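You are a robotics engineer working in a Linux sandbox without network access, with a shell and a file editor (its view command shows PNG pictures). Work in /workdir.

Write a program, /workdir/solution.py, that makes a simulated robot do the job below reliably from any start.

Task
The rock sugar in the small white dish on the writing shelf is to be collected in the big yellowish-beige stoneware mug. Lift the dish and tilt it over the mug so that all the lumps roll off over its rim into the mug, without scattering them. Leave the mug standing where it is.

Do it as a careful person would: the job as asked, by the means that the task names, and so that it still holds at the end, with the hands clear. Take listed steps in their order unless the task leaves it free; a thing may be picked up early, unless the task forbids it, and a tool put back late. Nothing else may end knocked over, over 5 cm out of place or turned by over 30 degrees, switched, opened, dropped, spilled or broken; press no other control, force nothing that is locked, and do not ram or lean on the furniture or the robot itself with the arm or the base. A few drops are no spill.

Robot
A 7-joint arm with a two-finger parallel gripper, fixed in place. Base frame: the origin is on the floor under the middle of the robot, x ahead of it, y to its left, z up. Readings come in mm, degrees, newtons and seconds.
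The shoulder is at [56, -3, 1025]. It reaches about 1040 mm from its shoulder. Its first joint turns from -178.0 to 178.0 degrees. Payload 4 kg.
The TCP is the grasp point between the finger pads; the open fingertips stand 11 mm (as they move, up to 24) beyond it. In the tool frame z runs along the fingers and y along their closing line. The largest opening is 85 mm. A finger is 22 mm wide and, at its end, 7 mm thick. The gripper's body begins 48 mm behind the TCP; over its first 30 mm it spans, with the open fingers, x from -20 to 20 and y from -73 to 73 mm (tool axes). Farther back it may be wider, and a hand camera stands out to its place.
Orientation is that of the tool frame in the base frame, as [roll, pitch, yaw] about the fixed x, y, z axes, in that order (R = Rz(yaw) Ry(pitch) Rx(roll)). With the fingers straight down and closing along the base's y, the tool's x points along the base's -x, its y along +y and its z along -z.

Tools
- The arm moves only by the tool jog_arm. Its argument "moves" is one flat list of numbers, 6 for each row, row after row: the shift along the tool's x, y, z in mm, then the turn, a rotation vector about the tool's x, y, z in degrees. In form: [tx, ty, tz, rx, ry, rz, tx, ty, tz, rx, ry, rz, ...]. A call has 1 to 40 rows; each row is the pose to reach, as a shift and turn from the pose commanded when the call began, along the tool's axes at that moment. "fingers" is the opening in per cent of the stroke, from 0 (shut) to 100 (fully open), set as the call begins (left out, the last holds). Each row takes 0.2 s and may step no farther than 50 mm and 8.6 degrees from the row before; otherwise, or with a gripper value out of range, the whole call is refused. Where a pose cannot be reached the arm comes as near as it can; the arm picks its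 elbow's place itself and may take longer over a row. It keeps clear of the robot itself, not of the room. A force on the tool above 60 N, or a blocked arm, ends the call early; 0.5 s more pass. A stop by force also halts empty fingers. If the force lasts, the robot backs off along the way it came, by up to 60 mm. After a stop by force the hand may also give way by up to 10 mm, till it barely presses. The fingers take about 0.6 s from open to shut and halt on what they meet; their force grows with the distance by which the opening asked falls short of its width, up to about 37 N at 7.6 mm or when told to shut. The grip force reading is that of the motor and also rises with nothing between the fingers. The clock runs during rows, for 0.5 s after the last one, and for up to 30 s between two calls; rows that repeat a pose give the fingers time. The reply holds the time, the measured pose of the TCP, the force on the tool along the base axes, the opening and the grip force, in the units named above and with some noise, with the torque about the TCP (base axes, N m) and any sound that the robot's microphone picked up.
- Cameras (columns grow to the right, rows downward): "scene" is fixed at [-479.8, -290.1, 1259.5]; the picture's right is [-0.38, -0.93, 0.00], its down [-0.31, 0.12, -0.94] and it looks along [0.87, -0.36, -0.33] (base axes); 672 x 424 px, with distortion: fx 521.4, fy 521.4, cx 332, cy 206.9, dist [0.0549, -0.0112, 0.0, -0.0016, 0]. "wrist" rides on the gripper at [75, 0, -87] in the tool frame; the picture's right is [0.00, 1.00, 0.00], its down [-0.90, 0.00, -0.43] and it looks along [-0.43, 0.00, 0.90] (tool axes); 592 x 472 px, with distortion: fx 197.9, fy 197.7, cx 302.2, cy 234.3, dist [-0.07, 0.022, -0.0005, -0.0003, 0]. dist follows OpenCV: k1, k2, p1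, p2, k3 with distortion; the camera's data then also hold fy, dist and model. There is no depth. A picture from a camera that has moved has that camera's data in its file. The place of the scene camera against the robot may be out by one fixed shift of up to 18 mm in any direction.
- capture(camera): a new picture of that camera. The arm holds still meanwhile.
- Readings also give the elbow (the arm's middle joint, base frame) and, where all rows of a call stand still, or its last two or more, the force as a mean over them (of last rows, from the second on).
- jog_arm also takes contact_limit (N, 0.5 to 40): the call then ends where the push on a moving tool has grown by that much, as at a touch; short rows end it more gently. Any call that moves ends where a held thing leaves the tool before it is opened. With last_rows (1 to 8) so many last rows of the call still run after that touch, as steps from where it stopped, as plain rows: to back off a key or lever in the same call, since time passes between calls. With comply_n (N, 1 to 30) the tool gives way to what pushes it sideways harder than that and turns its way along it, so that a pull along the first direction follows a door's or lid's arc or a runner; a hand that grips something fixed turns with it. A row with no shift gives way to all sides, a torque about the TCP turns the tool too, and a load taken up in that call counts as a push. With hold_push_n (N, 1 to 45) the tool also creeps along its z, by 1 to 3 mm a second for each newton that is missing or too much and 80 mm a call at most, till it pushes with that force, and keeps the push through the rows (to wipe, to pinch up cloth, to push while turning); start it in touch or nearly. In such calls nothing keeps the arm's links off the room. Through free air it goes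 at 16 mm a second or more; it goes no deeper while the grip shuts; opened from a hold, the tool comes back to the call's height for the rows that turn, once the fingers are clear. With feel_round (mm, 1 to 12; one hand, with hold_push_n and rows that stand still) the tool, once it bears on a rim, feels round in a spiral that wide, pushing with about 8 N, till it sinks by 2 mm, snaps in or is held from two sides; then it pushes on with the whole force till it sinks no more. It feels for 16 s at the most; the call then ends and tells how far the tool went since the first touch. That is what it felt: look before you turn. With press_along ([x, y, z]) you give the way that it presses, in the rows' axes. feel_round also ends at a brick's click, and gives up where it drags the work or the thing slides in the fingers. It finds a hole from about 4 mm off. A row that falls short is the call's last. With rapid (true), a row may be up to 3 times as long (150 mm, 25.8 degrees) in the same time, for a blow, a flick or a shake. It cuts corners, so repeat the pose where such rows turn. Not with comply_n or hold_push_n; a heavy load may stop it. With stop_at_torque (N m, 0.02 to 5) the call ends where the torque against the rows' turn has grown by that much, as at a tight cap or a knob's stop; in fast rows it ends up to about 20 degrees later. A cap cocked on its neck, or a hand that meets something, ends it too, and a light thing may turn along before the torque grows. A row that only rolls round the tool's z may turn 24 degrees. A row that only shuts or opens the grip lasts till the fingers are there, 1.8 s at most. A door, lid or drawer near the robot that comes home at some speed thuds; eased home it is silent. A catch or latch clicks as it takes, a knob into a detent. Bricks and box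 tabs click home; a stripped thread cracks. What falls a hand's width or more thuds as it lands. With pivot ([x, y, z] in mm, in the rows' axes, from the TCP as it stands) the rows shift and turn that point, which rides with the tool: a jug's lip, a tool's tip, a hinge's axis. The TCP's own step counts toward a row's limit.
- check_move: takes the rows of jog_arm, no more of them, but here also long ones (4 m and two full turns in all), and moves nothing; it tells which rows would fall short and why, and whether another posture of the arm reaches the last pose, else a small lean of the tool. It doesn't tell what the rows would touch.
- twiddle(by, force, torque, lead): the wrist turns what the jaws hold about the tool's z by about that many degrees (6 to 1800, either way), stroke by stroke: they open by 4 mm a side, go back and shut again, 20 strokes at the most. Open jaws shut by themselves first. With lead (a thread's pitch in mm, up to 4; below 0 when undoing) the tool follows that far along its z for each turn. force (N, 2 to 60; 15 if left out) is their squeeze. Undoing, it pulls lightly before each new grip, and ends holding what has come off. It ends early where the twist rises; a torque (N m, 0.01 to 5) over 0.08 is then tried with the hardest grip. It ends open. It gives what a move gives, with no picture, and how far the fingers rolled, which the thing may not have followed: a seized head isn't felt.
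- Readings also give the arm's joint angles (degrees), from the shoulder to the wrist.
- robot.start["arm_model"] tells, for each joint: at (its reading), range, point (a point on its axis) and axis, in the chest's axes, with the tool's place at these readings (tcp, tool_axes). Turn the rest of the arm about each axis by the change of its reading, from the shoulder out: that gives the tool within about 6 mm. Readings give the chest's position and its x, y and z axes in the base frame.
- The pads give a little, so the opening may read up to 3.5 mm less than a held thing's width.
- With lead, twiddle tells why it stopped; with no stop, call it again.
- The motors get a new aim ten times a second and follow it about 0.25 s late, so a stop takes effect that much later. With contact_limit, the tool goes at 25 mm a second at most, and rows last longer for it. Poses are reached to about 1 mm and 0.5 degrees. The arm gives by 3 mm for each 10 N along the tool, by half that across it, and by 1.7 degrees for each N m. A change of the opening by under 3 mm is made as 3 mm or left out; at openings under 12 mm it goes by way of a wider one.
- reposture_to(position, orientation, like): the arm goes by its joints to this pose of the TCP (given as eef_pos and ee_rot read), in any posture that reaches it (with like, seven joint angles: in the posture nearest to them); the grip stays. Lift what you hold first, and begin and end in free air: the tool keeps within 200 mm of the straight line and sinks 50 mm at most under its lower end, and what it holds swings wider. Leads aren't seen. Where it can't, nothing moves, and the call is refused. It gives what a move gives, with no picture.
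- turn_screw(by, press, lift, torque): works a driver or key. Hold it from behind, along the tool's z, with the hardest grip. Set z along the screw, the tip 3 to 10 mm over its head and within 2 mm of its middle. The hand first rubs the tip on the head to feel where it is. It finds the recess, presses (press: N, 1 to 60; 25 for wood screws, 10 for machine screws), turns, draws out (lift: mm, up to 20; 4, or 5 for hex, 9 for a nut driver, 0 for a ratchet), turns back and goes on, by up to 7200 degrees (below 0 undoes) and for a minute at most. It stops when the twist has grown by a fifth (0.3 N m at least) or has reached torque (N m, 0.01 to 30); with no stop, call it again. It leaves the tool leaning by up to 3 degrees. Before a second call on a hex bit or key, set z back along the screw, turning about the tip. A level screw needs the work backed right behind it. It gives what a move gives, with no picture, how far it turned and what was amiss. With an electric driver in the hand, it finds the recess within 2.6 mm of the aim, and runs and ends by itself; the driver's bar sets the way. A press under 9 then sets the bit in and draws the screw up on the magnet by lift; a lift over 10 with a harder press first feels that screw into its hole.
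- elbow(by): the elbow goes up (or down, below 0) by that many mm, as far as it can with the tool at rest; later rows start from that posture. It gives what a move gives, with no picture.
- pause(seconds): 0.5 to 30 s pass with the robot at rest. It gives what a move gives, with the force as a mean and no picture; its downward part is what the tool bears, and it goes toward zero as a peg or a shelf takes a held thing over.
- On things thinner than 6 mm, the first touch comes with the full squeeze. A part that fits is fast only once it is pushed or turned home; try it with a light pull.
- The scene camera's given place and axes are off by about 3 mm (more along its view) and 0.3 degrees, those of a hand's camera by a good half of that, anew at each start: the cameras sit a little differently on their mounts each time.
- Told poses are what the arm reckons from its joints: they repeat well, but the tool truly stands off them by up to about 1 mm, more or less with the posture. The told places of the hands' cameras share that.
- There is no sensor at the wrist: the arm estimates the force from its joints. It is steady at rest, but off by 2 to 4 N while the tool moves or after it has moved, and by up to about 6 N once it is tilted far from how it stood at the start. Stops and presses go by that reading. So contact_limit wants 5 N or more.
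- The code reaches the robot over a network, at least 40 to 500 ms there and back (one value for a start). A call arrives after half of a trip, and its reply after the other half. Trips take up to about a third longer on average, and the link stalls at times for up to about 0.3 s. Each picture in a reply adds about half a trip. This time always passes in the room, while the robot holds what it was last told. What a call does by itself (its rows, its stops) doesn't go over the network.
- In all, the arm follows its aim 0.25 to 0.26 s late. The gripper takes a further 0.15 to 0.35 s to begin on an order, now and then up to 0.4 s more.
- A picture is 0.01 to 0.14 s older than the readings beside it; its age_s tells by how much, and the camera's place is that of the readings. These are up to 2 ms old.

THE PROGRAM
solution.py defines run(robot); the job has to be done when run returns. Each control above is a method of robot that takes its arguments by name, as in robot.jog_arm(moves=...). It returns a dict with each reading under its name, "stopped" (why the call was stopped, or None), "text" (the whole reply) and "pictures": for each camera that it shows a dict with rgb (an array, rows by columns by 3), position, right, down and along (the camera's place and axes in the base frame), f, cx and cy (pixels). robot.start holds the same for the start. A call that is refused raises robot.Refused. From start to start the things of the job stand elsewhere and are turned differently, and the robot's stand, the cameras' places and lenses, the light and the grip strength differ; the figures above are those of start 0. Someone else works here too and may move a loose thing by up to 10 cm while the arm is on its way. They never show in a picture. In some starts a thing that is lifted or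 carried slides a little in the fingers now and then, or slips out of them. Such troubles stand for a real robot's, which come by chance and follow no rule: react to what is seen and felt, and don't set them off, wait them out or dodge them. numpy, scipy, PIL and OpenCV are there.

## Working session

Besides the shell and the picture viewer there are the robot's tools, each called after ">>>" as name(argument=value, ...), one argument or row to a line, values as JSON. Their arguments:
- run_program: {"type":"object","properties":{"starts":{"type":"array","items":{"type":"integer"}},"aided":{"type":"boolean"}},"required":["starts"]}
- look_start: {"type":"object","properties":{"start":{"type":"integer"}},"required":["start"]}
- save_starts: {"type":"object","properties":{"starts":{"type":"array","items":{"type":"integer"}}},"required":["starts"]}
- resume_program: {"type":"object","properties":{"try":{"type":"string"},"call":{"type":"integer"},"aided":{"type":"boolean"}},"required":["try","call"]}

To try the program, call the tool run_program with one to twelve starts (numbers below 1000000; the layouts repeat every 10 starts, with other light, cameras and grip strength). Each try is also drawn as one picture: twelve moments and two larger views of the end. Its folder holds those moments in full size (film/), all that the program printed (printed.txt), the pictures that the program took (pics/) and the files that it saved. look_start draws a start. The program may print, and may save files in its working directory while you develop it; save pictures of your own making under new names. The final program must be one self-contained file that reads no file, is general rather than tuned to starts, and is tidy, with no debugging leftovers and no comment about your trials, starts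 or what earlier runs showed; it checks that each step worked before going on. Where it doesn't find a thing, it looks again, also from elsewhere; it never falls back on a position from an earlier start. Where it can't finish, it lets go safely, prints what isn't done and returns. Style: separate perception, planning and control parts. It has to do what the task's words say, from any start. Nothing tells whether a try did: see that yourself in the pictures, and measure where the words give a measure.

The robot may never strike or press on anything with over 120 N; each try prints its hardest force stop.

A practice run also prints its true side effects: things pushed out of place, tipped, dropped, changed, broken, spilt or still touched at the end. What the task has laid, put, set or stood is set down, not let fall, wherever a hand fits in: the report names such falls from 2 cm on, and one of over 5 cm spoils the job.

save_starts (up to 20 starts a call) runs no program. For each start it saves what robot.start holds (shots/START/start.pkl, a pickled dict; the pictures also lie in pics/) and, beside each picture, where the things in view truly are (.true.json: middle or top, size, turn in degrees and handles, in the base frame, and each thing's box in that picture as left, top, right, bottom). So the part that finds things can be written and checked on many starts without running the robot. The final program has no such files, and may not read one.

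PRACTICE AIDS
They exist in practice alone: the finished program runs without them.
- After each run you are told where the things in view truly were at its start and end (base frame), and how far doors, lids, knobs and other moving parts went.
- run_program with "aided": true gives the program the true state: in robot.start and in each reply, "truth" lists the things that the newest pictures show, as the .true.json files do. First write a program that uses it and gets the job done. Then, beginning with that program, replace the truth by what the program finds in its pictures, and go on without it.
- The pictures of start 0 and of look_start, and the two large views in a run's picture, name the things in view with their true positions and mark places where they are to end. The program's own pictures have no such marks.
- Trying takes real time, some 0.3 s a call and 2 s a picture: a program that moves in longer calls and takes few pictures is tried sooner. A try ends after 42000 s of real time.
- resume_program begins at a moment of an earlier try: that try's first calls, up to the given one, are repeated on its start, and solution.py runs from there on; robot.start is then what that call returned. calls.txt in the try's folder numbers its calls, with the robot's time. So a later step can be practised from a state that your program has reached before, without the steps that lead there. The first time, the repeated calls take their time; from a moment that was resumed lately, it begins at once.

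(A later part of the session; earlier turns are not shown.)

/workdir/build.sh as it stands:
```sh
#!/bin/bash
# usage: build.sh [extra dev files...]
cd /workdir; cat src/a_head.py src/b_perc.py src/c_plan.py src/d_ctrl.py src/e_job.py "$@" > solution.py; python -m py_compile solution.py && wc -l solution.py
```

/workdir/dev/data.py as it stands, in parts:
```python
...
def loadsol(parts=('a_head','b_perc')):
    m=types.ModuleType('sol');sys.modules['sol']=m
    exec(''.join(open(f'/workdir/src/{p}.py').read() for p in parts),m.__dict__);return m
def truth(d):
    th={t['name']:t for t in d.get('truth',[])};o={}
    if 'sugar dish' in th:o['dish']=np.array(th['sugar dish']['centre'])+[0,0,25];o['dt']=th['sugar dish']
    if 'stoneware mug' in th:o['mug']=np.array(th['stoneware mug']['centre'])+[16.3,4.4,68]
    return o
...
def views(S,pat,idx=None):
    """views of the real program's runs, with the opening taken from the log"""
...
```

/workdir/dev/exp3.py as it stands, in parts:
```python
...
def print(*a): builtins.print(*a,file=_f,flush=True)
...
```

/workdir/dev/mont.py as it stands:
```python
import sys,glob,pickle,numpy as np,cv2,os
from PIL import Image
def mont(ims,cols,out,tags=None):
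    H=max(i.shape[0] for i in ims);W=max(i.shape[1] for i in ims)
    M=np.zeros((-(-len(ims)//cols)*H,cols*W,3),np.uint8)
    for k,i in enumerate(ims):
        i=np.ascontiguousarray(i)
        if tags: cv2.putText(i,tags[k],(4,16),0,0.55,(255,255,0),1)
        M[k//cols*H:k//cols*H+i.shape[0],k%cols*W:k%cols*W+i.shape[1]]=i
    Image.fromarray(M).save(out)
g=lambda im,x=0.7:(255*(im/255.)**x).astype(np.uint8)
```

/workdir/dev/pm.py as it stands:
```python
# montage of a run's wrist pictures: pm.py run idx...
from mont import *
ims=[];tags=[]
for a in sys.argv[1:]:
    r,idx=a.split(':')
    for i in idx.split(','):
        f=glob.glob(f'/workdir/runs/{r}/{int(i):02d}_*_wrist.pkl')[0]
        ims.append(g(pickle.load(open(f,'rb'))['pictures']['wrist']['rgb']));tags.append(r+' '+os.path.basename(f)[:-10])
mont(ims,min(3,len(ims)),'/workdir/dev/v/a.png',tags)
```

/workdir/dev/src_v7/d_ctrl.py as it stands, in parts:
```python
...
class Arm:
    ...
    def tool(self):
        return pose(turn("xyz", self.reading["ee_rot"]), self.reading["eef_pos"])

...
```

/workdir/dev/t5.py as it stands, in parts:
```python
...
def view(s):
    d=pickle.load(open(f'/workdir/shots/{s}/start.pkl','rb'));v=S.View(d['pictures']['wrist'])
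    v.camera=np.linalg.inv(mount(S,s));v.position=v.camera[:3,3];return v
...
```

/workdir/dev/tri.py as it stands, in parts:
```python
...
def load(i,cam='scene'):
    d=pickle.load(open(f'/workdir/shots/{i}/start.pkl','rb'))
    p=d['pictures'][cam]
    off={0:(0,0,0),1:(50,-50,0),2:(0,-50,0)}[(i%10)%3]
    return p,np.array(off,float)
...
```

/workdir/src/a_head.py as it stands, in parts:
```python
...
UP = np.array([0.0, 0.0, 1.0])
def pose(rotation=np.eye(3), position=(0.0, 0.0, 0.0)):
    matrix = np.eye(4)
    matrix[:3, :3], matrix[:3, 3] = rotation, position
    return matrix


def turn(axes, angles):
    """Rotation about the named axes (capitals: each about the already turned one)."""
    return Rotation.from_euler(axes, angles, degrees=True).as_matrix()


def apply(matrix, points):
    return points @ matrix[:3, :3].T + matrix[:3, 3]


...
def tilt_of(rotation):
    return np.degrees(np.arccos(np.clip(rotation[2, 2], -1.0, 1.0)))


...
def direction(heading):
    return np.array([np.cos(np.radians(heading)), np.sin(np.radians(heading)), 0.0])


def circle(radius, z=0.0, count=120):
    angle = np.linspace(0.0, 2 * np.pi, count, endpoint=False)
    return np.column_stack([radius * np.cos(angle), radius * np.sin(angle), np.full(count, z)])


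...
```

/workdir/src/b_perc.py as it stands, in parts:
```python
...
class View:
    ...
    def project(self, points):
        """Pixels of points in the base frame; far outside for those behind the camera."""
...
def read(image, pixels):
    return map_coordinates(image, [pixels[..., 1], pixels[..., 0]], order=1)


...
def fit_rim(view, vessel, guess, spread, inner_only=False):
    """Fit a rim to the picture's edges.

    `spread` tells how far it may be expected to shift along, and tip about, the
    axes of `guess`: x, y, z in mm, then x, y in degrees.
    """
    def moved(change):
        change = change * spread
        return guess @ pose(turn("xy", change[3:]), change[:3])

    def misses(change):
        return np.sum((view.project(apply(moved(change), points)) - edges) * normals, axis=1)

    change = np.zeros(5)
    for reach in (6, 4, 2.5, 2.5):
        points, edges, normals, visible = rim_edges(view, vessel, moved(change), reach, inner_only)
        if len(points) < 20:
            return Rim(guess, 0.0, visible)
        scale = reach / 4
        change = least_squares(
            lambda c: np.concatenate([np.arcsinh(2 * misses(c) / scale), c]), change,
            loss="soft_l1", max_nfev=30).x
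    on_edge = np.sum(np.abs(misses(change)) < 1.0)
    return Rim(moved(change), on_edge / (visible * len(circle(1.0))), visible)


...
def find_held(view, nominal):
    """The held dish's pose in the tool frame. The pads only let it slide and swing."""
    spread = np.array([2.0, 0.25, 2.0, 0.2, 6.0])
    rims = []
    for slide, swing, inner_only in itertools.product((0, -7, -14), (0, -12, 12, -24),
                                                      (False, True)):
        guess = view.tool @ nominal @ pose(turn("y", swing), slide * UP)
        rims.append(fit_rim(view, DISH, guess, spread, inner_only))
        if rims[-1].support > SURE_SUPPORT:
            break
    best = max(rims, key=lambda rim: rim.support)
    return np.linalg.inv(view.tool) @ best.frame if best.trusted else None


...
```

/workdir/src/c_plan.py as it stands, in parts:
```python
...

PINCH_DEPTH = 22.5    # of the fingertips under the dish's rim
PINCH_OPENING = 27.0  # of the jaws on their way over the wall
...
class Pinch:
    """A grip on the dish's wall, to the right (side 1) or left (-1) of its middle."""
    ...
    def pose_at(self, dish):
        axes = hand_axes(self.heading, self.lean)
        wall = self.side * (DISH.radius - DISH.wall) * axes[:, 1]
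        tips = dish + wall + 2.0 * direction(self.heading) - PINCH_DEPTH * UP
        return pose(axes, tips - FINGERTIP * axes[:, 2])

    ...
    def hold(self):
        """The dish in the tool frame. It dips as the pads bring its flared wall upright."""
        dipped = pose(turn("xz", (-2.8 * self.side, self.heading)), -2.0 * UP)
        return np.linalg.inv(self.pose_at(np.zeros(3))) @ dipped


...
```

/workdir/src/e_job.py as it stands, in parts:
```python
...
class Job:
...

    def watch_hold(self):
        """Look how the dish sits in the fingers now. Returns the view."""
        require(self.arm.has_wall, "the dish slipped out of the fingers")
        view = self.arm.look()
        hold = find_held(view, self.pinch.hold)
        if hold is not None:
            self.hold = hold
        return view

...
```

```bash
cd /workdir; ls runs | tail -10; cat dev/var.py; for s in 29 34; do echo "== $s"; sed -n '/lift_dish\/set_op/,/rise_to/p' runs/012_start$s/log.txt | grep -v "^pic\|support\|find_again\|stoneware" | cut -c1-150 | head -24; done
```

```text
010_start36
011_start110
011_start23
011_start31
011_start34
012_start119
012_start29
012_start32
012_start34
012_start35

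PINCH_DEPTH=29.0
_wd=Job.watch_dish
def watch_dish(self,view):
    _wd(self,view);self.dish[2]=770.
Job.watch_dish=watch_dish
Job.inspect=lambda self:None
== 29
  27.9 lift_dish/set_opening {'moves': 3, 'fingers': 0.0} [ 159.9 -614.4  764.3] w 6.4 F [-0.4  0.9  1.2] [-72  50  10  92 -10  20  -6]  mean force: [
      intool [ -3.  -40.2  19.7] 1
      truth sugar dish [200.0, -620.0, 745.0] -90.0 1
    find_held (array([0.1, 0.1, 2.8]), array([-0.1,  0.1,  0. ]))
  29.6 lift_dish/carry {'moves': 4} [ 159.7 -613.5  773.9] w 5.5 F [-0.8  3.2  0.8] [-72  48  11  92 -10  21  -6] 
      intool [ -5.  -40.5  27.9] 2
      truth sugar dish [200.0, -620.0, 746.0] -91.0 2
    find_held (array([ 1. ,  1.3, -7.4]), array([-0.2,  1. ,  0. ]))
  31.3 withdraw/put_back {'moves': 2, 'contact_limit': 7.0} [ 158.9 -614.7  785.9] w 5.5 F [-0.9 -0.1 -4.1] [-72  47  11  92 -10  21  -6] 
      intool [ -5.7 -40.1  28.1] 2
      truth sugar dish [199.0, -621.0, 758.0] -91.0 2
    find_held (array([ 0.6,  0.1, -5.8]), array([-0.4, -0.6, -0. ]))
  34.9 withdraw/put_back {'moves': 12, 'contact_limit': 7.0} [ 160.3 -614.1  772.9] w 5.5 F [-1.1  1.7 -0.8] [-74  48   9  92 -10  20  -5] stopped in 
  36.0 withdraw/put_back/pause {'seconds': 0.5} [ 160.5 -613.1  773.5] w 5.5 F [-1.7  1.5 -1.9] [-73  48  10  92 -10  21  -5]  mean force: [-1.39, 1.3
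  37.8 withdraw/set_opening {'moves': 3, 'fingers': 31.764705882352942} [ 160.3 -613.6  773.1] w 26.9 F [-1.2  0.6 -2. ] [-73  48  10  91 -10  21  -5]
  39.8 withdraw/rise_to {'moves': 7} [ 160.6 -613.7  903.7] w 26.9 F [ 0.1  1.7 -3.1] [-71  37  13  86  -8  39  -6] 
  59.9 lift_dish/set_opening {'moves': 3, 'fingers': 0.0} [ 160.7 -614.7  764.7] w 6.4 F [0.6 0.1 0.2] [-72  50  11  92 -11  20  -5]  mean force: [0.1
      intool [ -3.3 -40.3  19.1] 1
      truth sugar dish [201.0, -620.0, 746.0] -91.0 1
    find_held (array([-0.1,  0.2,  2.1]), array([-0. , -0.4, -0. ]))
  61.6 lift_dish/carry {'moves': 4} [ 160.7 -613.8  773. ] w 6.0 F [-1.7 -0.1 -2.6] [-71  49  12  91 -10  21  -6] 
      intool [ -3.6 -39.5  19.9] 3
      truth sugar dish [200.0, -619.0, 753.0] -91.0 3
    find_held (array([-0.4,  0.4,  0.5]), array([-0.3, -0.2, -0. ]))
== 34
  31.5 lift_dish/set_opening {'moves': 3, 'fingers': 0.0} [ 210.7 -667.6  766.7] w 5.5 F [ 0.8 -0.4  1.2] [-68  56  14  76 -14  30  -4]  mean force: [
      intool [ -4.3 -40.1  20.9] 2
      truth sugar dish [251.0, -670.0, 746.0] -89.0 2
    find_held (array([-2. ,  1. ,  3.1]), array([-0.1, -0.9, -0. ]))
  33.9 lift_dish/carry {'moves': 4} [ 209.9 -667.7  773.6] w 5.5 F [-0.1 -1.  -3.3] [-68  55  15  76 -14  31  -4] 
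      intool [ -7.1 -39.1  25.6] 3
      truth sugar dish [249.0, -669.0, 747.0] -88.0 3
    find_held (array([-3.3,  2.2, -6.5]), array([-0. ,  2.8,  0. ]))
  36.6 withdraw/put_back {'moves': 2, 'contact_limit': 7.0} [ 209.9 -668.2  788.9] w 5.1 F [-0.6 -1.3 -3.2] [-67  52  14  81 -14  25  -4] 
      intool [ -5.3 -40.6  34. ] 7
      truth sugar dish [251.0, -676.0, 756.0] -94.0 7
    find_held (array([ 0.1,  0.2, -6.9]), array([-0.1, -3.9, -0. ]))
  41.5 withdraw/put_back {'moves': 12, 'contact_limit': 7.0} [ 211.8 -666.2  777.9] w 5.1 F [-0.1 -0.8 -0.5] [-69  55  14  73 -14  36  -4] stopped in 
  42.9 withdraw/put_back/pause {'seconds': 0.5} [ 212.6 -665.3  778.9] w 5.1 F [-0.3 -1.1 -0.9] [-69  55  14  73 -14  37  -4]  mean force: [-0.3, -1.0
  44.8 withdraw/set_opening {'moves': 3, 'fingers': 31.764705882352942} [ 212.5 -665.5  778.1] w 26.8 F [ 0.3 -1.6 -1. ] [-68  55  14  73 -14  37  -4]
  47.1 withdraw/rise_to {'moves': 7} [ 212.2 -665.4  907. ] w 26.8 F [ 0.9 -1.  -1.7] [-68  46  17  66 -12  53  -6] 
  70.9 lift_dish/set_opening {'moves': 3, 'fingers': 0.0} [ 213.7 -668.2  766.4] w 6.5 F [-0.1  0.4  2.3] [-68  56  14  77 -14  29  -3]  mean force: [
      intool [ -3.6 -40.1  20.7] 2
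      truth sugar dish [254.0, -671.0, 746.0] -94.0 2
    find_held (array([-2. , -0.3,  5.3]), array([-0.3, -1.6, -0. ]))
  74.3 lift_dish/carry {'moves': 4} [ 213.5 -667.3  773.4] w 6.5 F [-0.3 -0.9 -3.9] [-67  55  15  77 -14  30  -4] 
      intool [ -3.9 -39.6  21.1] 3
      truth sugar dish [253.0, -670.0, 752.0] -93.0 3
    find_held (array([-2. ,  1.4,  2.9]), array([-0.1, -0.5, -0. ]))
```

```bash
cd /workdir; sed -i 's/PINCH_DEPTH=29.0/PINCH_DEPTH=33.0/' dev/var.py; ./build.sh dev/var.py dev/spy.py
```

```text
943 solution.py
```

>>> run_program(
  starts=[34,110,33,32],
  aided=true,
)

```text
start 34: the program ran to its end; ended at 87 s after 34 calls; force stops 0; side effects: none; picture: runs/013_start34/film.png
truly, at the start (base frame, mm): sugar dish middle [250.0, -670.0, 745.0], turned -90.0 degrees; stoneware mug middle [124.0, -754.0, 787.0], turned -165.0 degrees
truly, at the end (base frame, mm): sugar dish middle [253.0, -667.0, 745.0], turned -89.0 degrees; stoneware mug middle [124.0, -754.0, 787.0], turned -165.0 degrees; pencil middle [198.0, -884.0, 809.0], turned -29.0 degrees; pen middle [250.0, -886.0, 795.0], turned -152.0 degrees; marker pen middle [227.0, -883.0, 791.0], turned 17.0 degrees; pencil middle [253.0, -915.0, 809.0], turned 150.0 degrees; pen middle [201.0, -915.0, 795.0], turned 29.0 degrees; booklet middle [419.0, -807.0, 786.0], turned -173.0 degrees; pen pot middle [225.0, -900.0, 769.0], turned -90.0 degrees; booklet middle [420.0, -809.0, 782.0], turned -173.0 degrees; pen middle [224.0, -928.0, 795.0], turned 91.0 degrees; letter middle [430.0, -820.0, 789.0], its own corners [[484.0, -646.0, 789.0], [284.0, -711.0, 789.0], [376.0, -994.0, 786.0], [575.0, -929.0, 785.0]], 100% lying open; booklet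 middle [434.0, -810.0, 763.0], turned -179.0 degrees; booklet middle [438.0, -814.0, 774.0], turned -180.0 degrees; magazine middle [435.0, -811.0, 754.0], turned 178.0 degrees; booklet middle [433.0, -811.0, 745.0], turned -179.0 degrees
Done: the sugar is in the mug and the dish is back in its place.

start 110: the program ran to its end; ended at 77 s after 34 calls; force stops 0; side effects: none; picture: runs/013_start110/film.png
truly, at the start (base frame, mm): sugar dish middle [200.0, -620.0, 745.0], turned -90.0 degrees; stoneware mug middle [74.0, -704.0, 787.0], turned -165.0 degrees; crumpled wrapper middle [-418.0, -591.0, 1151.0], turned 180.0 degrees
truly, at the end (base frame, mm): sugar dish middle [198.0, -618.0, 745.0], turned -76.0 degrees; stoneware mug middle [74.0, -704.0, 787.0], turned -165.0 degrees; pencil middle [148.0, -834.0, 809.0], turned -29.0 degrees; pen middle [200.0, -836.0, 795.0], turned -152.0 degrees; marker pen middle [177.0, -833.0, 791.0], turned 17.0 degrees; pencil middle [203.0, -865.0, 809.0], turned 150.0 degrees; pen middle [151.0, -865.0, 795.0], turned 29.0 degrees; pen pot middle [175.0, -850.0, 769.0], turned -90.0 degrees; booklet middle [369.0, -757.0, 786.0], turned -173.0 degrees; pen middle [174.0, -878.0, 795.0], turned 91.0 degrees; booklet middle [370.0, -759.0, 782.0], turned -173.0 degrees; letter middle [380.0, -770.0, 789.0], its own corners [[434.0, -596.0, 789.0], [234.0, -661.0, 789.0], [326.0, -944.0, 786.0], [525.0, -879.0, 785.0]], 100% lying open; booklet middle [384.0, -760.0, 763.0], turned -179.0 degrees; booklet middle [388.0, -764.0, 774.0], turned -180.0 degrees; wallet middle [50.0, -840.0, 729.0], turned -80.0 degrees; magazine middle [385.0, -761.0, 754.0], turned 178.0 degrees
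Done: the sugar is in the mug and the dish is back in its place.

start 33: the program ran to its end; ended at 78 s after 34 calls; force stops 0; side effects: none; picture: runs/013_start33/film.png
truly, at the start (base frame, mm): sugar dish middle [200.0, -620.0, 745.0], turned -90.0 degrees; stoneware mug middle [74.0, -704.0, 787.0], turned -165.0 degrees; crumpled wrapper middle [-418.0, -591.0, 1151.0], turned 180.0 degrees
truly, at the end (base frame, mm): sugar dish middle [196.0, -622.0, 745.0], turned -89.0 degrees; stoneware mug middle [74.0, -704.0, 787.0], turned -165.0 degrees; pencil middle [148.0, -834.0, 809.0], turned -29.0 degrees; pen middle [200.0, -836.0, 795.0], turned -152.0 degrees; marker pen middle [177.0, -833.0, 791.0], turned 17.0 degrees; pencil middle [203.0, -865.0, 809.0], turned 150.0 degrees; pen middle [151.0, -865.0, 795.0], turned 29.0 degrees; pen pot middle [175.0, -850.0, 769.0], turned -90.0 degrees; pen middle [174.0, -878.0, 795.0], turned 91.0 degrees; booklet middle [369.0, -757.0, 786.0], turned -173.0 degrees; booklet middle [370.0, -759.0, 782.0], turned -173.0 degrees; letter middle [380.0, -770.0, 789.0], its own corners [[434.0, -596.0, 789.0], [234.0, -661.0, 789.0], [326.0, -944.0, 786.0], [525.0, -879.0, 785.0]], 100% lying open; wallet middle [50.0, -840.0, 729.0], turned -80.0 degrees; booklet middle [384.0, -760.0, 763.0], turned -179.0 degrees; booklet middle [388.0, -764.0, 774.0], turned -180.0 degrees; magazine middle [385.0, -761.0, 754.0], turned 178.0 degrees
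Done: the sugar is in the mug and the dish is back in its place.

start 32: the program ran to its end; ended at 114 s after 54 calls; force stops 0; side effects: none; picture: runs/013_start32/film.png
truly, at the start (base frame, mm): sugar dish middle [200.0, -670.0, 745.0], turned -90.0 degrees; stoneware mug middle [74.0, -754.0, 787.0], turned -165.0 degrees
truly, at the end (base frame, mm): sugar dish middle [196.0, -673.0, 745.0], turned -81.0 degrees; stoneware mug middle [74.0, -754.0, 787.0], turned -165.0 degrees; pencil middle [148.0, -884.0, 809.0], turned -29.0 degrees; marker pen middle [178.0, -883.0, 791.0], turned 17.0 degrees; pen middle [200.0, -886.0, 795.0], turned -152.0 degrees; pen middle [151.0, -915.0, 795.0], turned 29.0 degrees; pencil middle [203.0, -915.0, 809.0], turned 150.0 degrees; pen pot middle [176.0, -900.0, 769.0], turned -90.0 degrees; pen middle [174.0, -928.0, 795.0], turned 91.0 degrees; booklet middle [370.0, -807.0, 786.0], turned -173.0 degrees; booklet middle [370.0, -809.0, 782.0], turned -173.0 degrees; letter middle [380.0, -820.0, 789.0], its own corners [[434.0, -646.0, 789.0], [234.0, -711.0, 789.0], [326.0, -994.0, 786.0], [525.0, -929.0, 785.0]], 100% lying open; wallet middle [50.0, -890.0, 729.0], turned -80.0 degrees; booklet middle [384.0, -809.0, 763.0], turned -179.0 degrees; booklet middle [389.0, -814.0, 774.0], turned -180.0 degrees; magazine middle [386.0, -811.0, 754.0], turned 178.0 degrees
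Attempt 1: the arm did not get through with the dish.
Done: the sugar is in the mug and the dish is back in its place.
```

```bash
cd /workdir/dev; R=$(ls ../runs | tail -1 | cut -c1-3); python summ.py "${R}_*"; python pm.py ${R}_start33:5,7,9 ${R}_start32:5,7,9
```

```text
013_start110 pinch ['-15,20.0,1'] dz ['770.4', '767.9'] held -5/2 -6/2 -6/0 -6/-2 -6/-6 -6/-8 -6/-7 w ['6.4'] 5.8 sh ['0.0'] sup 0.88/1.00T 1.00/0.82T 0.99/0.75T 0.84/1.00T 0.89/0.62T 0.81/1.00T J [' -60   77   31  111  -27 -101  109'] None: 0
      true [ -2.6 -38.3  17. ] 3 | [ -4.2 -41.   18.8] 57 | [ -2.9 -39.6  18.9] 3 ws 6.4 6.4 6.4 6.1 6.1 6.1 5.8 5.8 5.8 5.8 5.8 5.8 5.8
013_start32 pinch ['-0,20.0,1', '-0,30.0,1'] dz ['770.4', '768.7', '769.9', '768.4'] held -5/-1 -3/1 -6/3 -6/2 -8/-7 -4/-4 -7/-1 -11/4 None w ['6.8'] 6.5 sh ['0.0005'] sup 0.91/1.00T 1.00/0.83T 0.91/0.74T 0.87/1.00T 1.00/0.79T 1.00/0.73T 0.87/1.00T 0.90/0.61T 0.85/1.00T J ['-54  78  44 105 -24 -82 101'] None: 0
      true [ -3.9 -40.3  17.4] 4 | [ -5.  -38.5  14.7] 3 | [ -4.3 -39.   16.2] 6 ws 6.8 6.8 6.8 6.8 6.8 6.5 7.1 6.8 6.8 6.8 6.8 6.8 6.5 6.5 6.5 6.5 6.5 6.5 6.5
013_start33 pinch ['-0,20.0,1'] dz ['770.4', '769.1'] held -2/-2 -2/-4 1/-4 -3/-3 None -1/-5 -6/-2 w ['6.8'] 6.8 sh ['0.0'] sup 0.82/1.00T 1.00/0.82T 0.89/0.74T 0.85/1.00T 0.94/0.54T 0.82/1.00T J ['-59  77  34 111 -26 -99 106'] None: 0
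      true [ -3.8 -39.3  17. ] 3 | [ -4.9 -40.8  18.7] 61 | [ -4.5 -39.7  19.1] 4 ws 6.8 6.8 6.8 6.8 6.8 6.8 6.8 6.8 6.8 6.8 6.8 6.8 6.8
013_start34 pinch ['-15,20.0,1'] dz ['776.3', '773.5'] held 3/0 2/0 2/0 2/-3 1/-7 None 1/-7 w ['6.1'] 5.1 sh ['0.0'] sup 0.85/1.00T 1.00/0.83T 0.98/0.75T 0.81/1.00T 0.90/0.50T 0.80/1.00T J ['-64  72  24 102 -18 -95 119'] None: 0
      true [ -3.  -39.3  17.2] 2 | [ -3.3 -40.   17.7] 58 | [ -2.7 -39.8  17.7] 3 ws 6.1 6.1 6.1 5.5 5.5 5.5 5.5 5.5 5.1 5.1 5.1 5.1 5.1
```

View /workdir/dev/v/a.png

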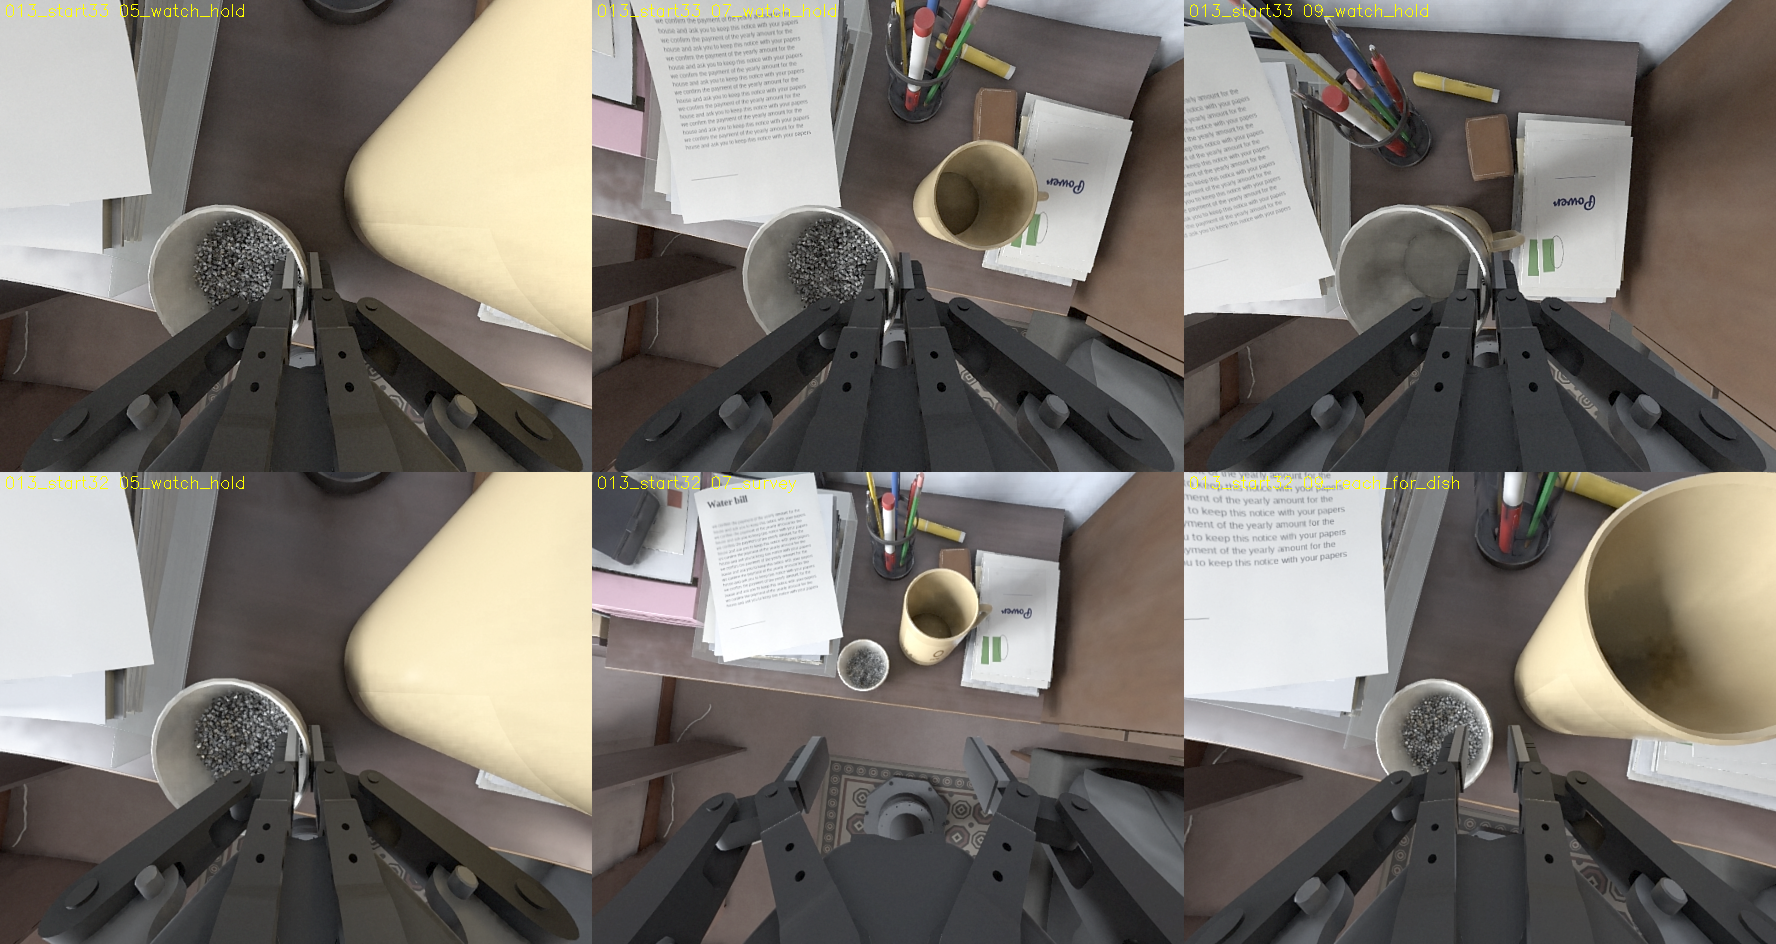

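```bash
cd /workdir/dev; sed -n '/pic 4/,/rise_to/p' ../runs/013_start32/log.txt | grep -v "^pic\|support\|find_again\|stoneware" | cut -c1-330 | head -18; cat > t25.py <<'E'
from data import *
from multiprocessing import Pool
import itertools
S=loadsol(('a_head','b_perc','c_plan'))
np.set_printoptions(precision=1,suppress=True,linewidth=200)
V=[]
for pat,dep in (('010_start3[036]',22.5),('011_*',27),('012_*',29),('013_*',33)):
    V+=[(dep,)+x for x in views(S,pat,'watch_hold') if x[2] in(5,6,8,9)]
def one(i):
    dep,r,s,k,where,v,T,p=V[i];S.PINCH_DEPTH=dep
    P=S.Pinch(0,20,1);H=np.linalg.inv(P.pose_at(np.zeros(3)))
    spread=np.array([2.0, 2.0, 2.0, 4, 6.0]);R=[]
    for a,x,io in itertools.product((0,-12),(-3,3),(False,True)):
        R.append(S.fit_rim(v,S.DISH,v.tool@H@S.pose(S.turn('xy',(x,a))),spread,io))
    b=max(R,key=lambda r:r.support);D=np.linalg.inv(v.tool@H)@b.frame
    return r,k,f'{D[:3,3]} {Rot.from_matrix(D[:3,:3]).as_rotvec(degrees=True)[:2]} {b.support:.2f}'
with Pool(2) as p:R=p.map(one,range(len(V)))
for r in sorted({x[0] for x in R}):print(r,' | '.join(f'{x[1]}:'+re.sub(r'\s+',' ',x[2]) for x in R if x[0]==r))
E
python t25.py
```

```text
      truth sugar dish [200.0, -670.0, 745.0] -90.0 0
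  25.6 reach_for_dish {'moves': 14, 'contact_limit': 7.0} [ 157.9 -672.2  759.8] w 26.9 F [ 0.3 -0.4  1.2] [-84  55  -4  78   4  27   2] 
  27.3 lift_dish/set_opening {'moves': 3, 'fingers': 0.0} [ 159.  -674.1  764.4] w 6.8 F [ 1.  -0.4  3.5] [-85  55  -4  78   4  28   2]  mean force: [0.87, -0.52, 2.83]
      intool [ -3.9 -40.3  17.4] 4
      truth sugar dish [199.0, -668.0, 747.0] -85.0 4
    find_held (array([-5.8, -0.1, -4.7]), array([ 0.4, -1.3,  0. ]))
  29.7 lift_dish/carry {'moves': 4} [ 157.8 -672.2  768.3] w 6.8 F [-1.   0.  -3.6] [-85  54  -4  78   4  28   2] 
  30.9 lift_dish/carry/pause {'seconds': 0.5} [ 157.5 -672.9  769.2] w 6.8 F [-0.1 -1.5 -3.8] [-85  54  -4  78   4  28   2]  mean force: [-0.06, -1.57, -3.73]
  31.9 withdraw/put_back {'moves': 1, 'contact_limit': 7.0} [ 159.4 -673.4  776.5] w 6.8 F [ 0.3 -1.2 -3.2] [-85  54  -4  77   3  29   2] 
      intool [ -3.6 -39.8  18.6] 6
      truth sugar dish [199.0, -668.0, 758.0] -85.0 6
    find_held (array([-5.9,  0.4, -3.2]), array([-0.1,  0.9,  0. ]))
  36.5 withdraw/put_back {'moves': 13, 'contact_limit': 7.0} [ 157.6 -675.6  764.9] w 6.8 F [ 0.1 -1.2 -0.4] [-87  54  -6  80   3  23   3] stopped in row 13: the force on the tool changed by as much as was asked; the commanded pose now lies on the row's line, as far along as the tool got stopped in row 13: the force on the tool 
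  37.6 withdraw/put_back/pause {'seconds': 0.5} [ 158.2 -674.9  765.6] w 6.5 F [-0.5 -1.1 -0.8] [-86  54  -6  80   3  24   3]  mean force: [-0.7, -1.31, -0.36]
  39.3 withdraw/set_opening {'moves': 3, 'fingers': 31.764705882352942} [ 158.3 -675.1  764.8] w 27.2 F [-1.1 -1.6 -0.3] [-86  54  -5  80   3  24   3]  mean force: [-0.92, -1.43, -0.23]
  41.4 withdraw/rise_to {'moves': 7} [ 157.9 -674.9  902.4] w 27.2 F [ 0.8 -0.6 -1.3] [-86  43  -6  74   2  41   3] 
010_start30 5:[ 0.1 0.9 -2.3] [1. 1.2] 0.96 | 6:[-0.2 1.5 -2.7] [-2.6 1.2] 0.91 | 8:[-0.8 -2.3 2.2] [-3.3 -2.5] 0.89 | 9:[-0.2 1.6 -3.1] [-2. 0.7] 0.91
010_start33 5:[-1.3 -0.4 -1.2] [0.3 1. ] 0.88 | 6:[-1.8 0.7 -3.8] [-1.7 1.1] 0.90 | 8:[-1.8 0.1 -3.2] [-1.9 0.6] 0.94 | 9:[-1.8 0.6 -3. ] [-2.4 1.2] 0.84
010_start36 5:[ 0.6 -0.2 -1.8] [-0. 0.7] 0.96 | 6:[ 0.4 0.6 -3.1] [-3.5 1.4] 0.99 | 8:[ 0.8 -1.3 -2.5] [-0.7 0.3] 0.92 | 9:[ 0.3 0.6 -3.1] [-2.9 0.6] 0.90
011_start110 5:[-1.7 -0.5 -3.2] [-0.2 1.4] 0.93 | 6:[-2.5 -0.8 -1.8] [-3.2 0.5] 0.96 | 8:[-2.7 -1.4 -3.6] [ 0.3 -2.3] 0.91 | 9:[-4. -1.8 -3.9] [ 0.8 -16.4] 0.77
011_start23 5:[-1.1 1.7 -1.7] [-2. 0.2] 0.93 | 6:[-1.7 1. -0.4] [-3.8 -0.8] 0.90 | 8:[-1.7 -1.2 0.6] [-3.1 -3.5] 0.88 | 9:[-1.7 0.5 -0.6] [-5. -3.8] 0.84
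011_start31 5:[-1.4 -1.1 1.6] [-3.8 -1.8] 0.82 | 6:[-1.5 1. -2.4] [-3.2 -0.1] 0.98 | 8:[-1.6 -1.3 -1. ] [-1.8 -1.4] 0.92 | 9:[-2.1 1.2 -2.6] [-3. -4.1] 1.00
011_start34 5:[-1.1 0.5 1.4] [-5.6 2.3] 0.91 | 6:[-1.7 -0.4 1.4] [-6.4 -0.3] 0.92 | 8:[-0.3 -0.6 -2.6] [ -6.3 -14.3] 0.91 | 9:[-1.8 -0.6 2. ] [-4.1 -2.1] 0.65
012_start119 5:[-3.2 -1.5 1.6] [-4.4 3.2] 0.84 | 6:[-1.2 -0.1 -0.9] [ -1.1 -12. ] 0.50 | 8:[-3.1 -2.3 -2.8] [-0.6 0.5] 0.85 | 9:[-3.5 0.5 -3.9] [-1.8 5. ] 0.85
012_start29 5:[-0.5 0.3 -1. ] [-1.9 0.7] 0.96 | 6:[ 0.3 -1.4 2.5] [-11.3 6.5] 0.76
012_start32 5:[-3.4 -0.6 -3.9] [-1.1 0.5] 0.96 | 6:[0.4 0.3 2.8] [-9.8 2.5] 0.52 | 8:[-3.9 -1.2 1.3] [6. 3.] 0.45 | 9:[-4.8 0.5 -8.2] [ 2.3 -7.6] 0.85
012_start34 5:[-1.6 0.9 0.4] [-2.9 -0. ] 0.86 | 6:[-1.7 0.3 -3.4] [ 1.6 -11.7] 0.44
012_start35 5:[-2.8 0.4 -3.5] [-1.6 0.4] 0.93 | 6:[-2.9 0.4 -3.7] [-2. 0.2] 0.94 | 8:[-2.5 -1.2 -3.1] [ 0.1 -0.2] 0.87 | 9:[-3. 0.5 -3.1] [-3.6 -4.1] 0.91
013_start110 5:[-2.9 -0.2 -7.2] [10.4 -0.6] 0.49 | 6:[-1.8 -0.5 0. ] [ 9.7 -14.3] 0.44 | 8:[-2.9 -1. -2.3] [ 1.4 -0.7] 0.61 | 9:[-3.3 -0.2 -1.7] [ 4.2 -14.9] 0.41
013_start32 5:[-1.9 0.1 -5.1] [ 4.8 -20. ] 0.42 | 6:[-3. 0.4 -2.5] [ 4.2 -14.6] 0.49
013_start33 5:[-3.9 2.2 -8.9] [-0.5 0.9] 0.92 | 6:[0.8 0.3 0.8] [-8.7 4.2] 0.46 | 8:[-2.7 0.7 -3.5] [ 0.1 -1.2] 0.64 | 9:[-2.6 -1.8 3.4] [ -6.7 -10.8] 0.50
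013_start34 5:[-1.9 1.3 -0.5] [-2.8 1. ] 0.89 | 6:[-2.4 -1.5 7.2] [-7.7 1.8] 0.82 | 8:[-2.6 -0.4 -0.5] [-1.3 -2.8] 0.95 | 9:[-3.3 2.6 -4.5] [ 2.6 -9.9] 0.82
```

```bash
cd /workdir/dev; cat > t26.py <<'E'
from data import *
from mont import *
import itertools
S=loadsol(('a_head','b_perc','c_plan'))
np.set_printoptions(precision=1,suppress=True,linewidth=200)
ims=[];tags=[]
for pat,dep,idx in (('013_start110',33,(5,6,9)),('013_start33',33,(6,9)),('012_start119',29,(6,)),('012_start32',29,(6,8))):
  for r,s,k,where,v,T,p in views(S,pat,idx):
    S.PINCH_DEPTH=dep;P=S.Pinch(0,20,1);H=np.linalg.inv(P.pose_at(np.zeros(3)))
    spread=np.array([2.0, 1.0, 2.0, 2, 6.0]);R=[]
    for a,z,dx,io in itertools.product((0,-10),(0,-4,-8),(0,-4),(False,True)):
        R.append((S.fit_rim(v,S.DISH,v.tool@H@S.pose(S.turn('xy',(-2,a)),(dx,0,z)),spread,io),a,z,dx,io))
    R.sort(key=lambda x:-x[0].support);print(s,k)
    for x,a,z,dx,io in R[:3]:
        D=np.linalg.inv(v.tool@H)@x.frame;print('    ',D[:3,3],Rot.from_matrix(D[:3,:3]).as_rotvec(degrees=True),round(x.support,2),round(x.visible,2),a,z,dx,io,'centre',S.apply(np.linalg.inv(v.tool)@x.frame,np.array([0,0,-25.])))
    rim=R[0][0];c=v.project(rim.centre).round().astype(int);h=95;Z=2.3
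    im=cv2.resize(g(p['rgb'][c[1]-h:c[1]+h,c[0]-h:c[0]+h]),None,fx=Z,fy=Z,interpolation=cv2.INTER_CUBIC)
    for e in v.project(S.apply(rim.frame,np.vstack([S.circle(45,0,60),S.circle(41.5,0,60)]))):cv2.circle(im,tuple(((e-c+h+.5)*Z).astype(int)),1,(0,255,0),-1)
    ims.append(im);tags.append(f'{s}:{k}')
mont(ims,4,'v/a.png',tags)
E
python t26.py; grep -h intool ../runs/013_start110/log.txt ../runs/013_start33/log.txt | tr '\n' ' '
```

```text
110 5
     [-2.9 -0.8 -5.7] [-2.9  0.8 -0. ] 0.98 0.54 0 0 -4 False centre [ -4.1 -39.5  20. ]
     [-2.3  1.2 -9.6] [-1.   3.4 -0.4] 0.94 0.57 -10 -8 0 False centre [ -6.  -42.3  23.5]
     [-2.3  1.2 -9.5] [-1.1  3.3 -0.4] 0.93 0.57 -10 -8 -4 False centre [ -5.9 -42.3  23.4]
110 6
     [-3.1 -0.8 -5.5] [-3.7  0.4 -0. ] 0.95 0.53 0 -4 -4 False centre [ -4.1 -39.1  19.8]
     [-3.  -0.6 -5.6] [-3.7  0.8 -0. ] 0.94 0.54 0 0 -4 False centre [ -4.2 -39.3  19.9]
     [-2.6  1.3 -9.6] [-1.5  2.8 -0.4] 0.91 0.58 -10 -8 -4 False centre [ -6.  -42.1  23.5]
110 9
     [-4.8  0.1 -8.4] [-2.6 -7.   0.1] 0.92 0.52 0 -8 -4 False centre [ -3.6 -40.5  22.9]
     [-4.8  0.2 -8.3] [-2.6 -7.1 -0.3] 0.9 0.52 -10 -4 -4 False centre [ -3.5 -40.6  22.8]
     [-4.8  0.2 -8.4] [-2.6 -7.1 -0.3] 0.9 0.52 -10 -8 -4 False centre [ -3.5 -40.6  22.9]
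33 6
     [-4.3  1.  -6.5] [-4.  -1.6  0. ] 0.98 0.54 0 -8 -4 False centre [ -4.8 -40.8  20.6]
     [-4.3  1.  -6.4] [-4.1 -1.6 -0. ] 0.98 0.53 0 -4 -4 False centre [ -4.7 -40.7  20.5]
     [-4.3  0.9 -6.2] [-4.3 -1.6 -0.4] 0.97 0.55 -10 -4 -4 False centre [ -4.6 -40.6  20.3]
33 9
     [-4.2  0.9 -5.3] [-5.5 -1.4 -0.4] 0.86 0.55 -10 -4 -4 False centre [ -4.3 -40.   19.4]
     [-4.2  0.9 -5.4] [-5.3 -1.5 -0.4] 0.86 0.55 -10 -8 -4 False centre [ -4.3 -40.1  19.6]
     [-4.2  1.  -5.5] [-5.4 -1.6 -0. ] 0.86 0.54 0 -4 -4 False centre [ -4.3 -40.2  19.7]
119 6
     [-4.  -1.1 -2.5] [-3.   0.6 -0. ] 0.94 0.53 0 0 -4 False centre [ -5.3 -39.1  20.4]
     [-3.5  0.7 -7. ] [-0.   2.3 -0.4] 0.93 0.56 -10 -8 -4 False centre [ -7.2 -42.2  24.5]
     [-3.7  0.6 -6.4] [-0.3  1.9 -0.4] 0.92 0.55 -10 -8 -4 True centre [ -6.9 -42.   24. ]
32 6
     [-4.4 -0.8 -4.3] [-2.7 -0.8  0. ] 0.97 0.53 0 0 -4 False centre [ -5.7 -39.5  22.3]
     [-4.4 -0.7 -4.4] [-2.7 -0.7  0. ] 0.97 0.53 0 -4 -4 False centre [ -5.8 -39.6  22.3]
     [-4.   0.8 -8.5] [ 0.3  0.8 -0.4] 0.94 0.56 -10 -8 0 False centre [ -7.5 -42.5  26.1]
32 8
     [-4.5 -1.4 -7.6] [ 0.2 -6.8 -0.1] 0.95 0.53 -10 -4 -4 False centre [ -4.5 -40.2  26. ]
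     [-4.4 -1.3 -7.7] [ 0.  -6.5  0.2] 0.94 0.53 0 0 -4 False centre [ -4.6 -40.2  26.1]
     [-4.4 -1.3 -7.7] [-0.  -6.5  0.2] 0.94 0.53 0 -4 -4 False centre [ -4.6 -40.2  26.1]
      intool [ -2.6 -38.3  17. ] 3       intool [ -2.6 -38.8  17.5] 4       intool [ -3.2 -39.1  17.5] 4       intool [ -4.2 -41.   18.8] 57       intool [ -2.6 -39.2  19. ] 9       intool [ -2.6 -40.2  18.9] 3       intool [ -2.9 -39.6  18.9] 3       intool [ -3.8 -39.3  17. ] 3       intool [ -4.4 -39.4  18.4] 6       intool [ -5.  -39.8  19.1] 6       intool [ -4.9 -40.8  18.7] 61       intool [ -4.7 -40.4  18.3] 6       intool [ -3.8 -39.6  18.1] 4       intool [ -4.5 -39.7  19.1] 4 
```

View /workdir/dev/v/a.png

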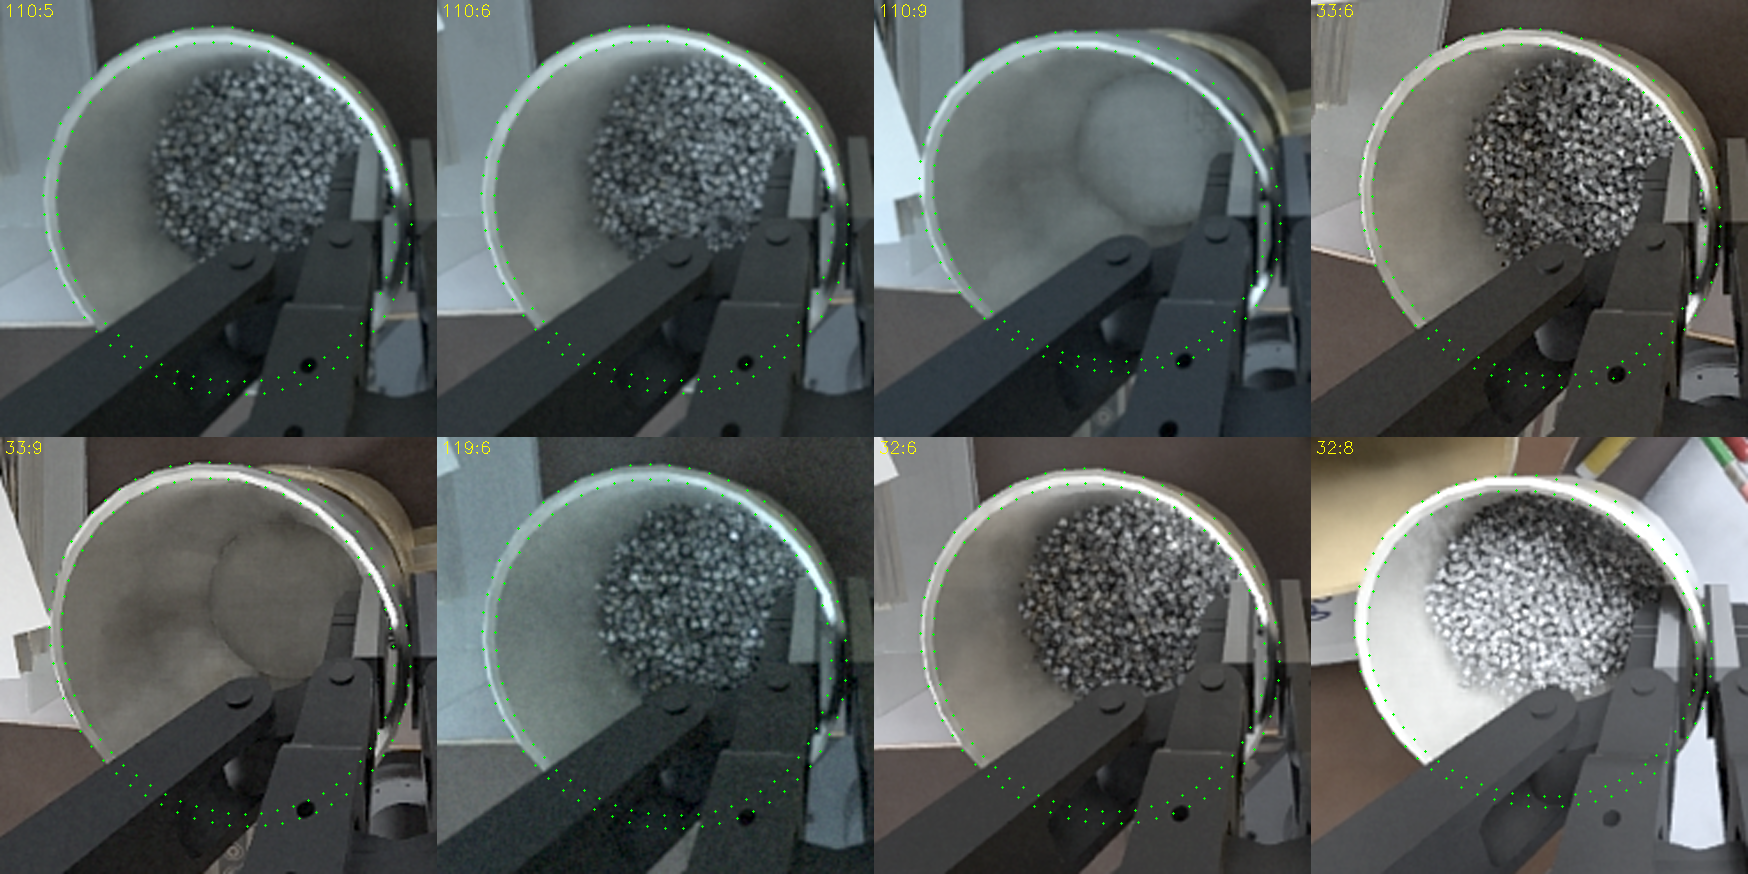

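```bash
cd /workdir; python - <<'E'
p='src/b_perc.py';s=open(p).read()
s=s.replace('''    change = np.zeros(5)
    for reach in (6, 4, 2.5, 2.5):
''','''    change = np.zeros(5)
    pixels_per_mm = view.focal[0] / np.linalg.norm(guess[:3, 3] - view.position)
    for reach in (6 * max(pixels_per_mm, 1.0), 5, 3.5, 2.5, 2.5):
''')
s=s.replace("spread = np.array([2.0, 0.25, 2.0, 0.2, 6.0])","spread = np.array(HSPREAD)")
open(p,'w').write(s)
p='src/c_plan.py';s=open(p).read()
s=s.replace('PINCH_DEPTH = 22.5 ','PINCH_DEPTH = 28.5 ')
s=s.replace('''        """The dish in the tool frame. It dips as the pads bring its flared wall upright."""
        dipped = pose(turn("xz", (-2.8 * self.side, self.heading)), -2.0 * UP)
        return np.linalg.inv(self.pose_at(np.zeros(3))) @ dipped
''','''        """The dish in the tool frame. It gives a little as the pads square its flared wall."""
        settled = pose(turn("xz", (-2.8 * self.side, self.heading)),
                       -2.5 * (UP + direction(self.heading)))
        return np.linalg.inv(self.pose_at(np.zeros(3))) @ settled
''')
open(p,'w').write(s)
E
cd dev; cat > t27.py <<'E'
from data import *
from multiprocessing import Pool
S=loadsol(('a_head','b_perc','c_plan'))
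np.set_printoptions(precision=1,suppress=True,linewidth=200)
V=[]
for pat,dep in (('011_*',27),('012_*',29),('013_*',33)):
    for x in views(S,pat,'watch_hold'):
        r,s,k,where,v,T,p=x
        d=pickle.load(open(glob.glob(f'/workdir/runs/{r}/{k:02d}_*_wrist.pkl')[0],'rb'));t=truth(d)
        if 'dt' in t and not(r=='013_start32' and k>7):V.append((min(dep,29),)+x+(t['dt'],))
def one(cfg):
    S.HSPREAD,S.SURE_SUPPORT=cfg;res={};t0=time.time();none=0
    for dep,r,s,k,where,v,T,p,t in V:
        S.PINCH_DEPTH=dep;h=S.find_held(v,S.Pinch(0,20,1).hold)
        if h is None:none+=1;continue
        W=v.tool@h;e=(S.apply(W,np.array([0,0,-25.]))-t['centre'])@v.tool[:3,:3]
        res.setdefault(r,[]).append((*e,S.tilt_of(W)-t['tilt']))
    E=np.vstack([np.array(a)-np.append(np.median(a,0)[:3],0) for a in res.values()])
    return f'{cfg} n {len(V)} none {none} rms {np.sqrt((E**2).mean(0))} max {np.abs(E).max(0)} t {(time.time()-t0)/len(V):.2f}'
with Pool(2) as p:
    for o in p.map(one,[((2,.25,2,.2,6),.85),((2,.25,2,.2,6),.92),((2,.5,2,.6,6),.85),((2,.5,2,.6,6),.92),((2,.25,2,1,6),.92),((2,.25,2,.2,6),1.1)]):print(o)
E
python t27.py
```

```text
((2, 0.25, 2, 0.2, 6), 0.85) n 92 none 0 rms [0.8 0.6 0.7 1. ] max [4.5 1.7 1.7 2.9] t 0.22
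((2, 0.25, 2, 0.2, 6), 0.92) n 92 none 0 rms [0.8 0.6 0.7 1. ] max [4.5 1.7 1.7 2.7] t 0.52
((2, 0.5, 2, 0.6, 6), 0.85) n 92 none 0 rms [0.9 0.8 1.2 1.3] max [3.7 3.5 6.2 4.6] t 0.18
((2, 0.5, 2, 0.6, 6), 0.92) n 92 none 0 rms [0.9 0.9 1.2 1.3] max [3.7 4.1 6.6 4.6] t 0.48
((2, 0.25, 2, 1, 6), 0.92) n 92 none 0 rms [0.8 0.7 0.9 1.3] max [3.6 2.1 2.7 4.3] t 0.54
((2, 0.25, 2, 0.2, 6), 1.1) n 92 none 0 rms [0.8 0.6 0.7 1. ] max [4.5 1.6 1.7 2.7] t 1.25
```

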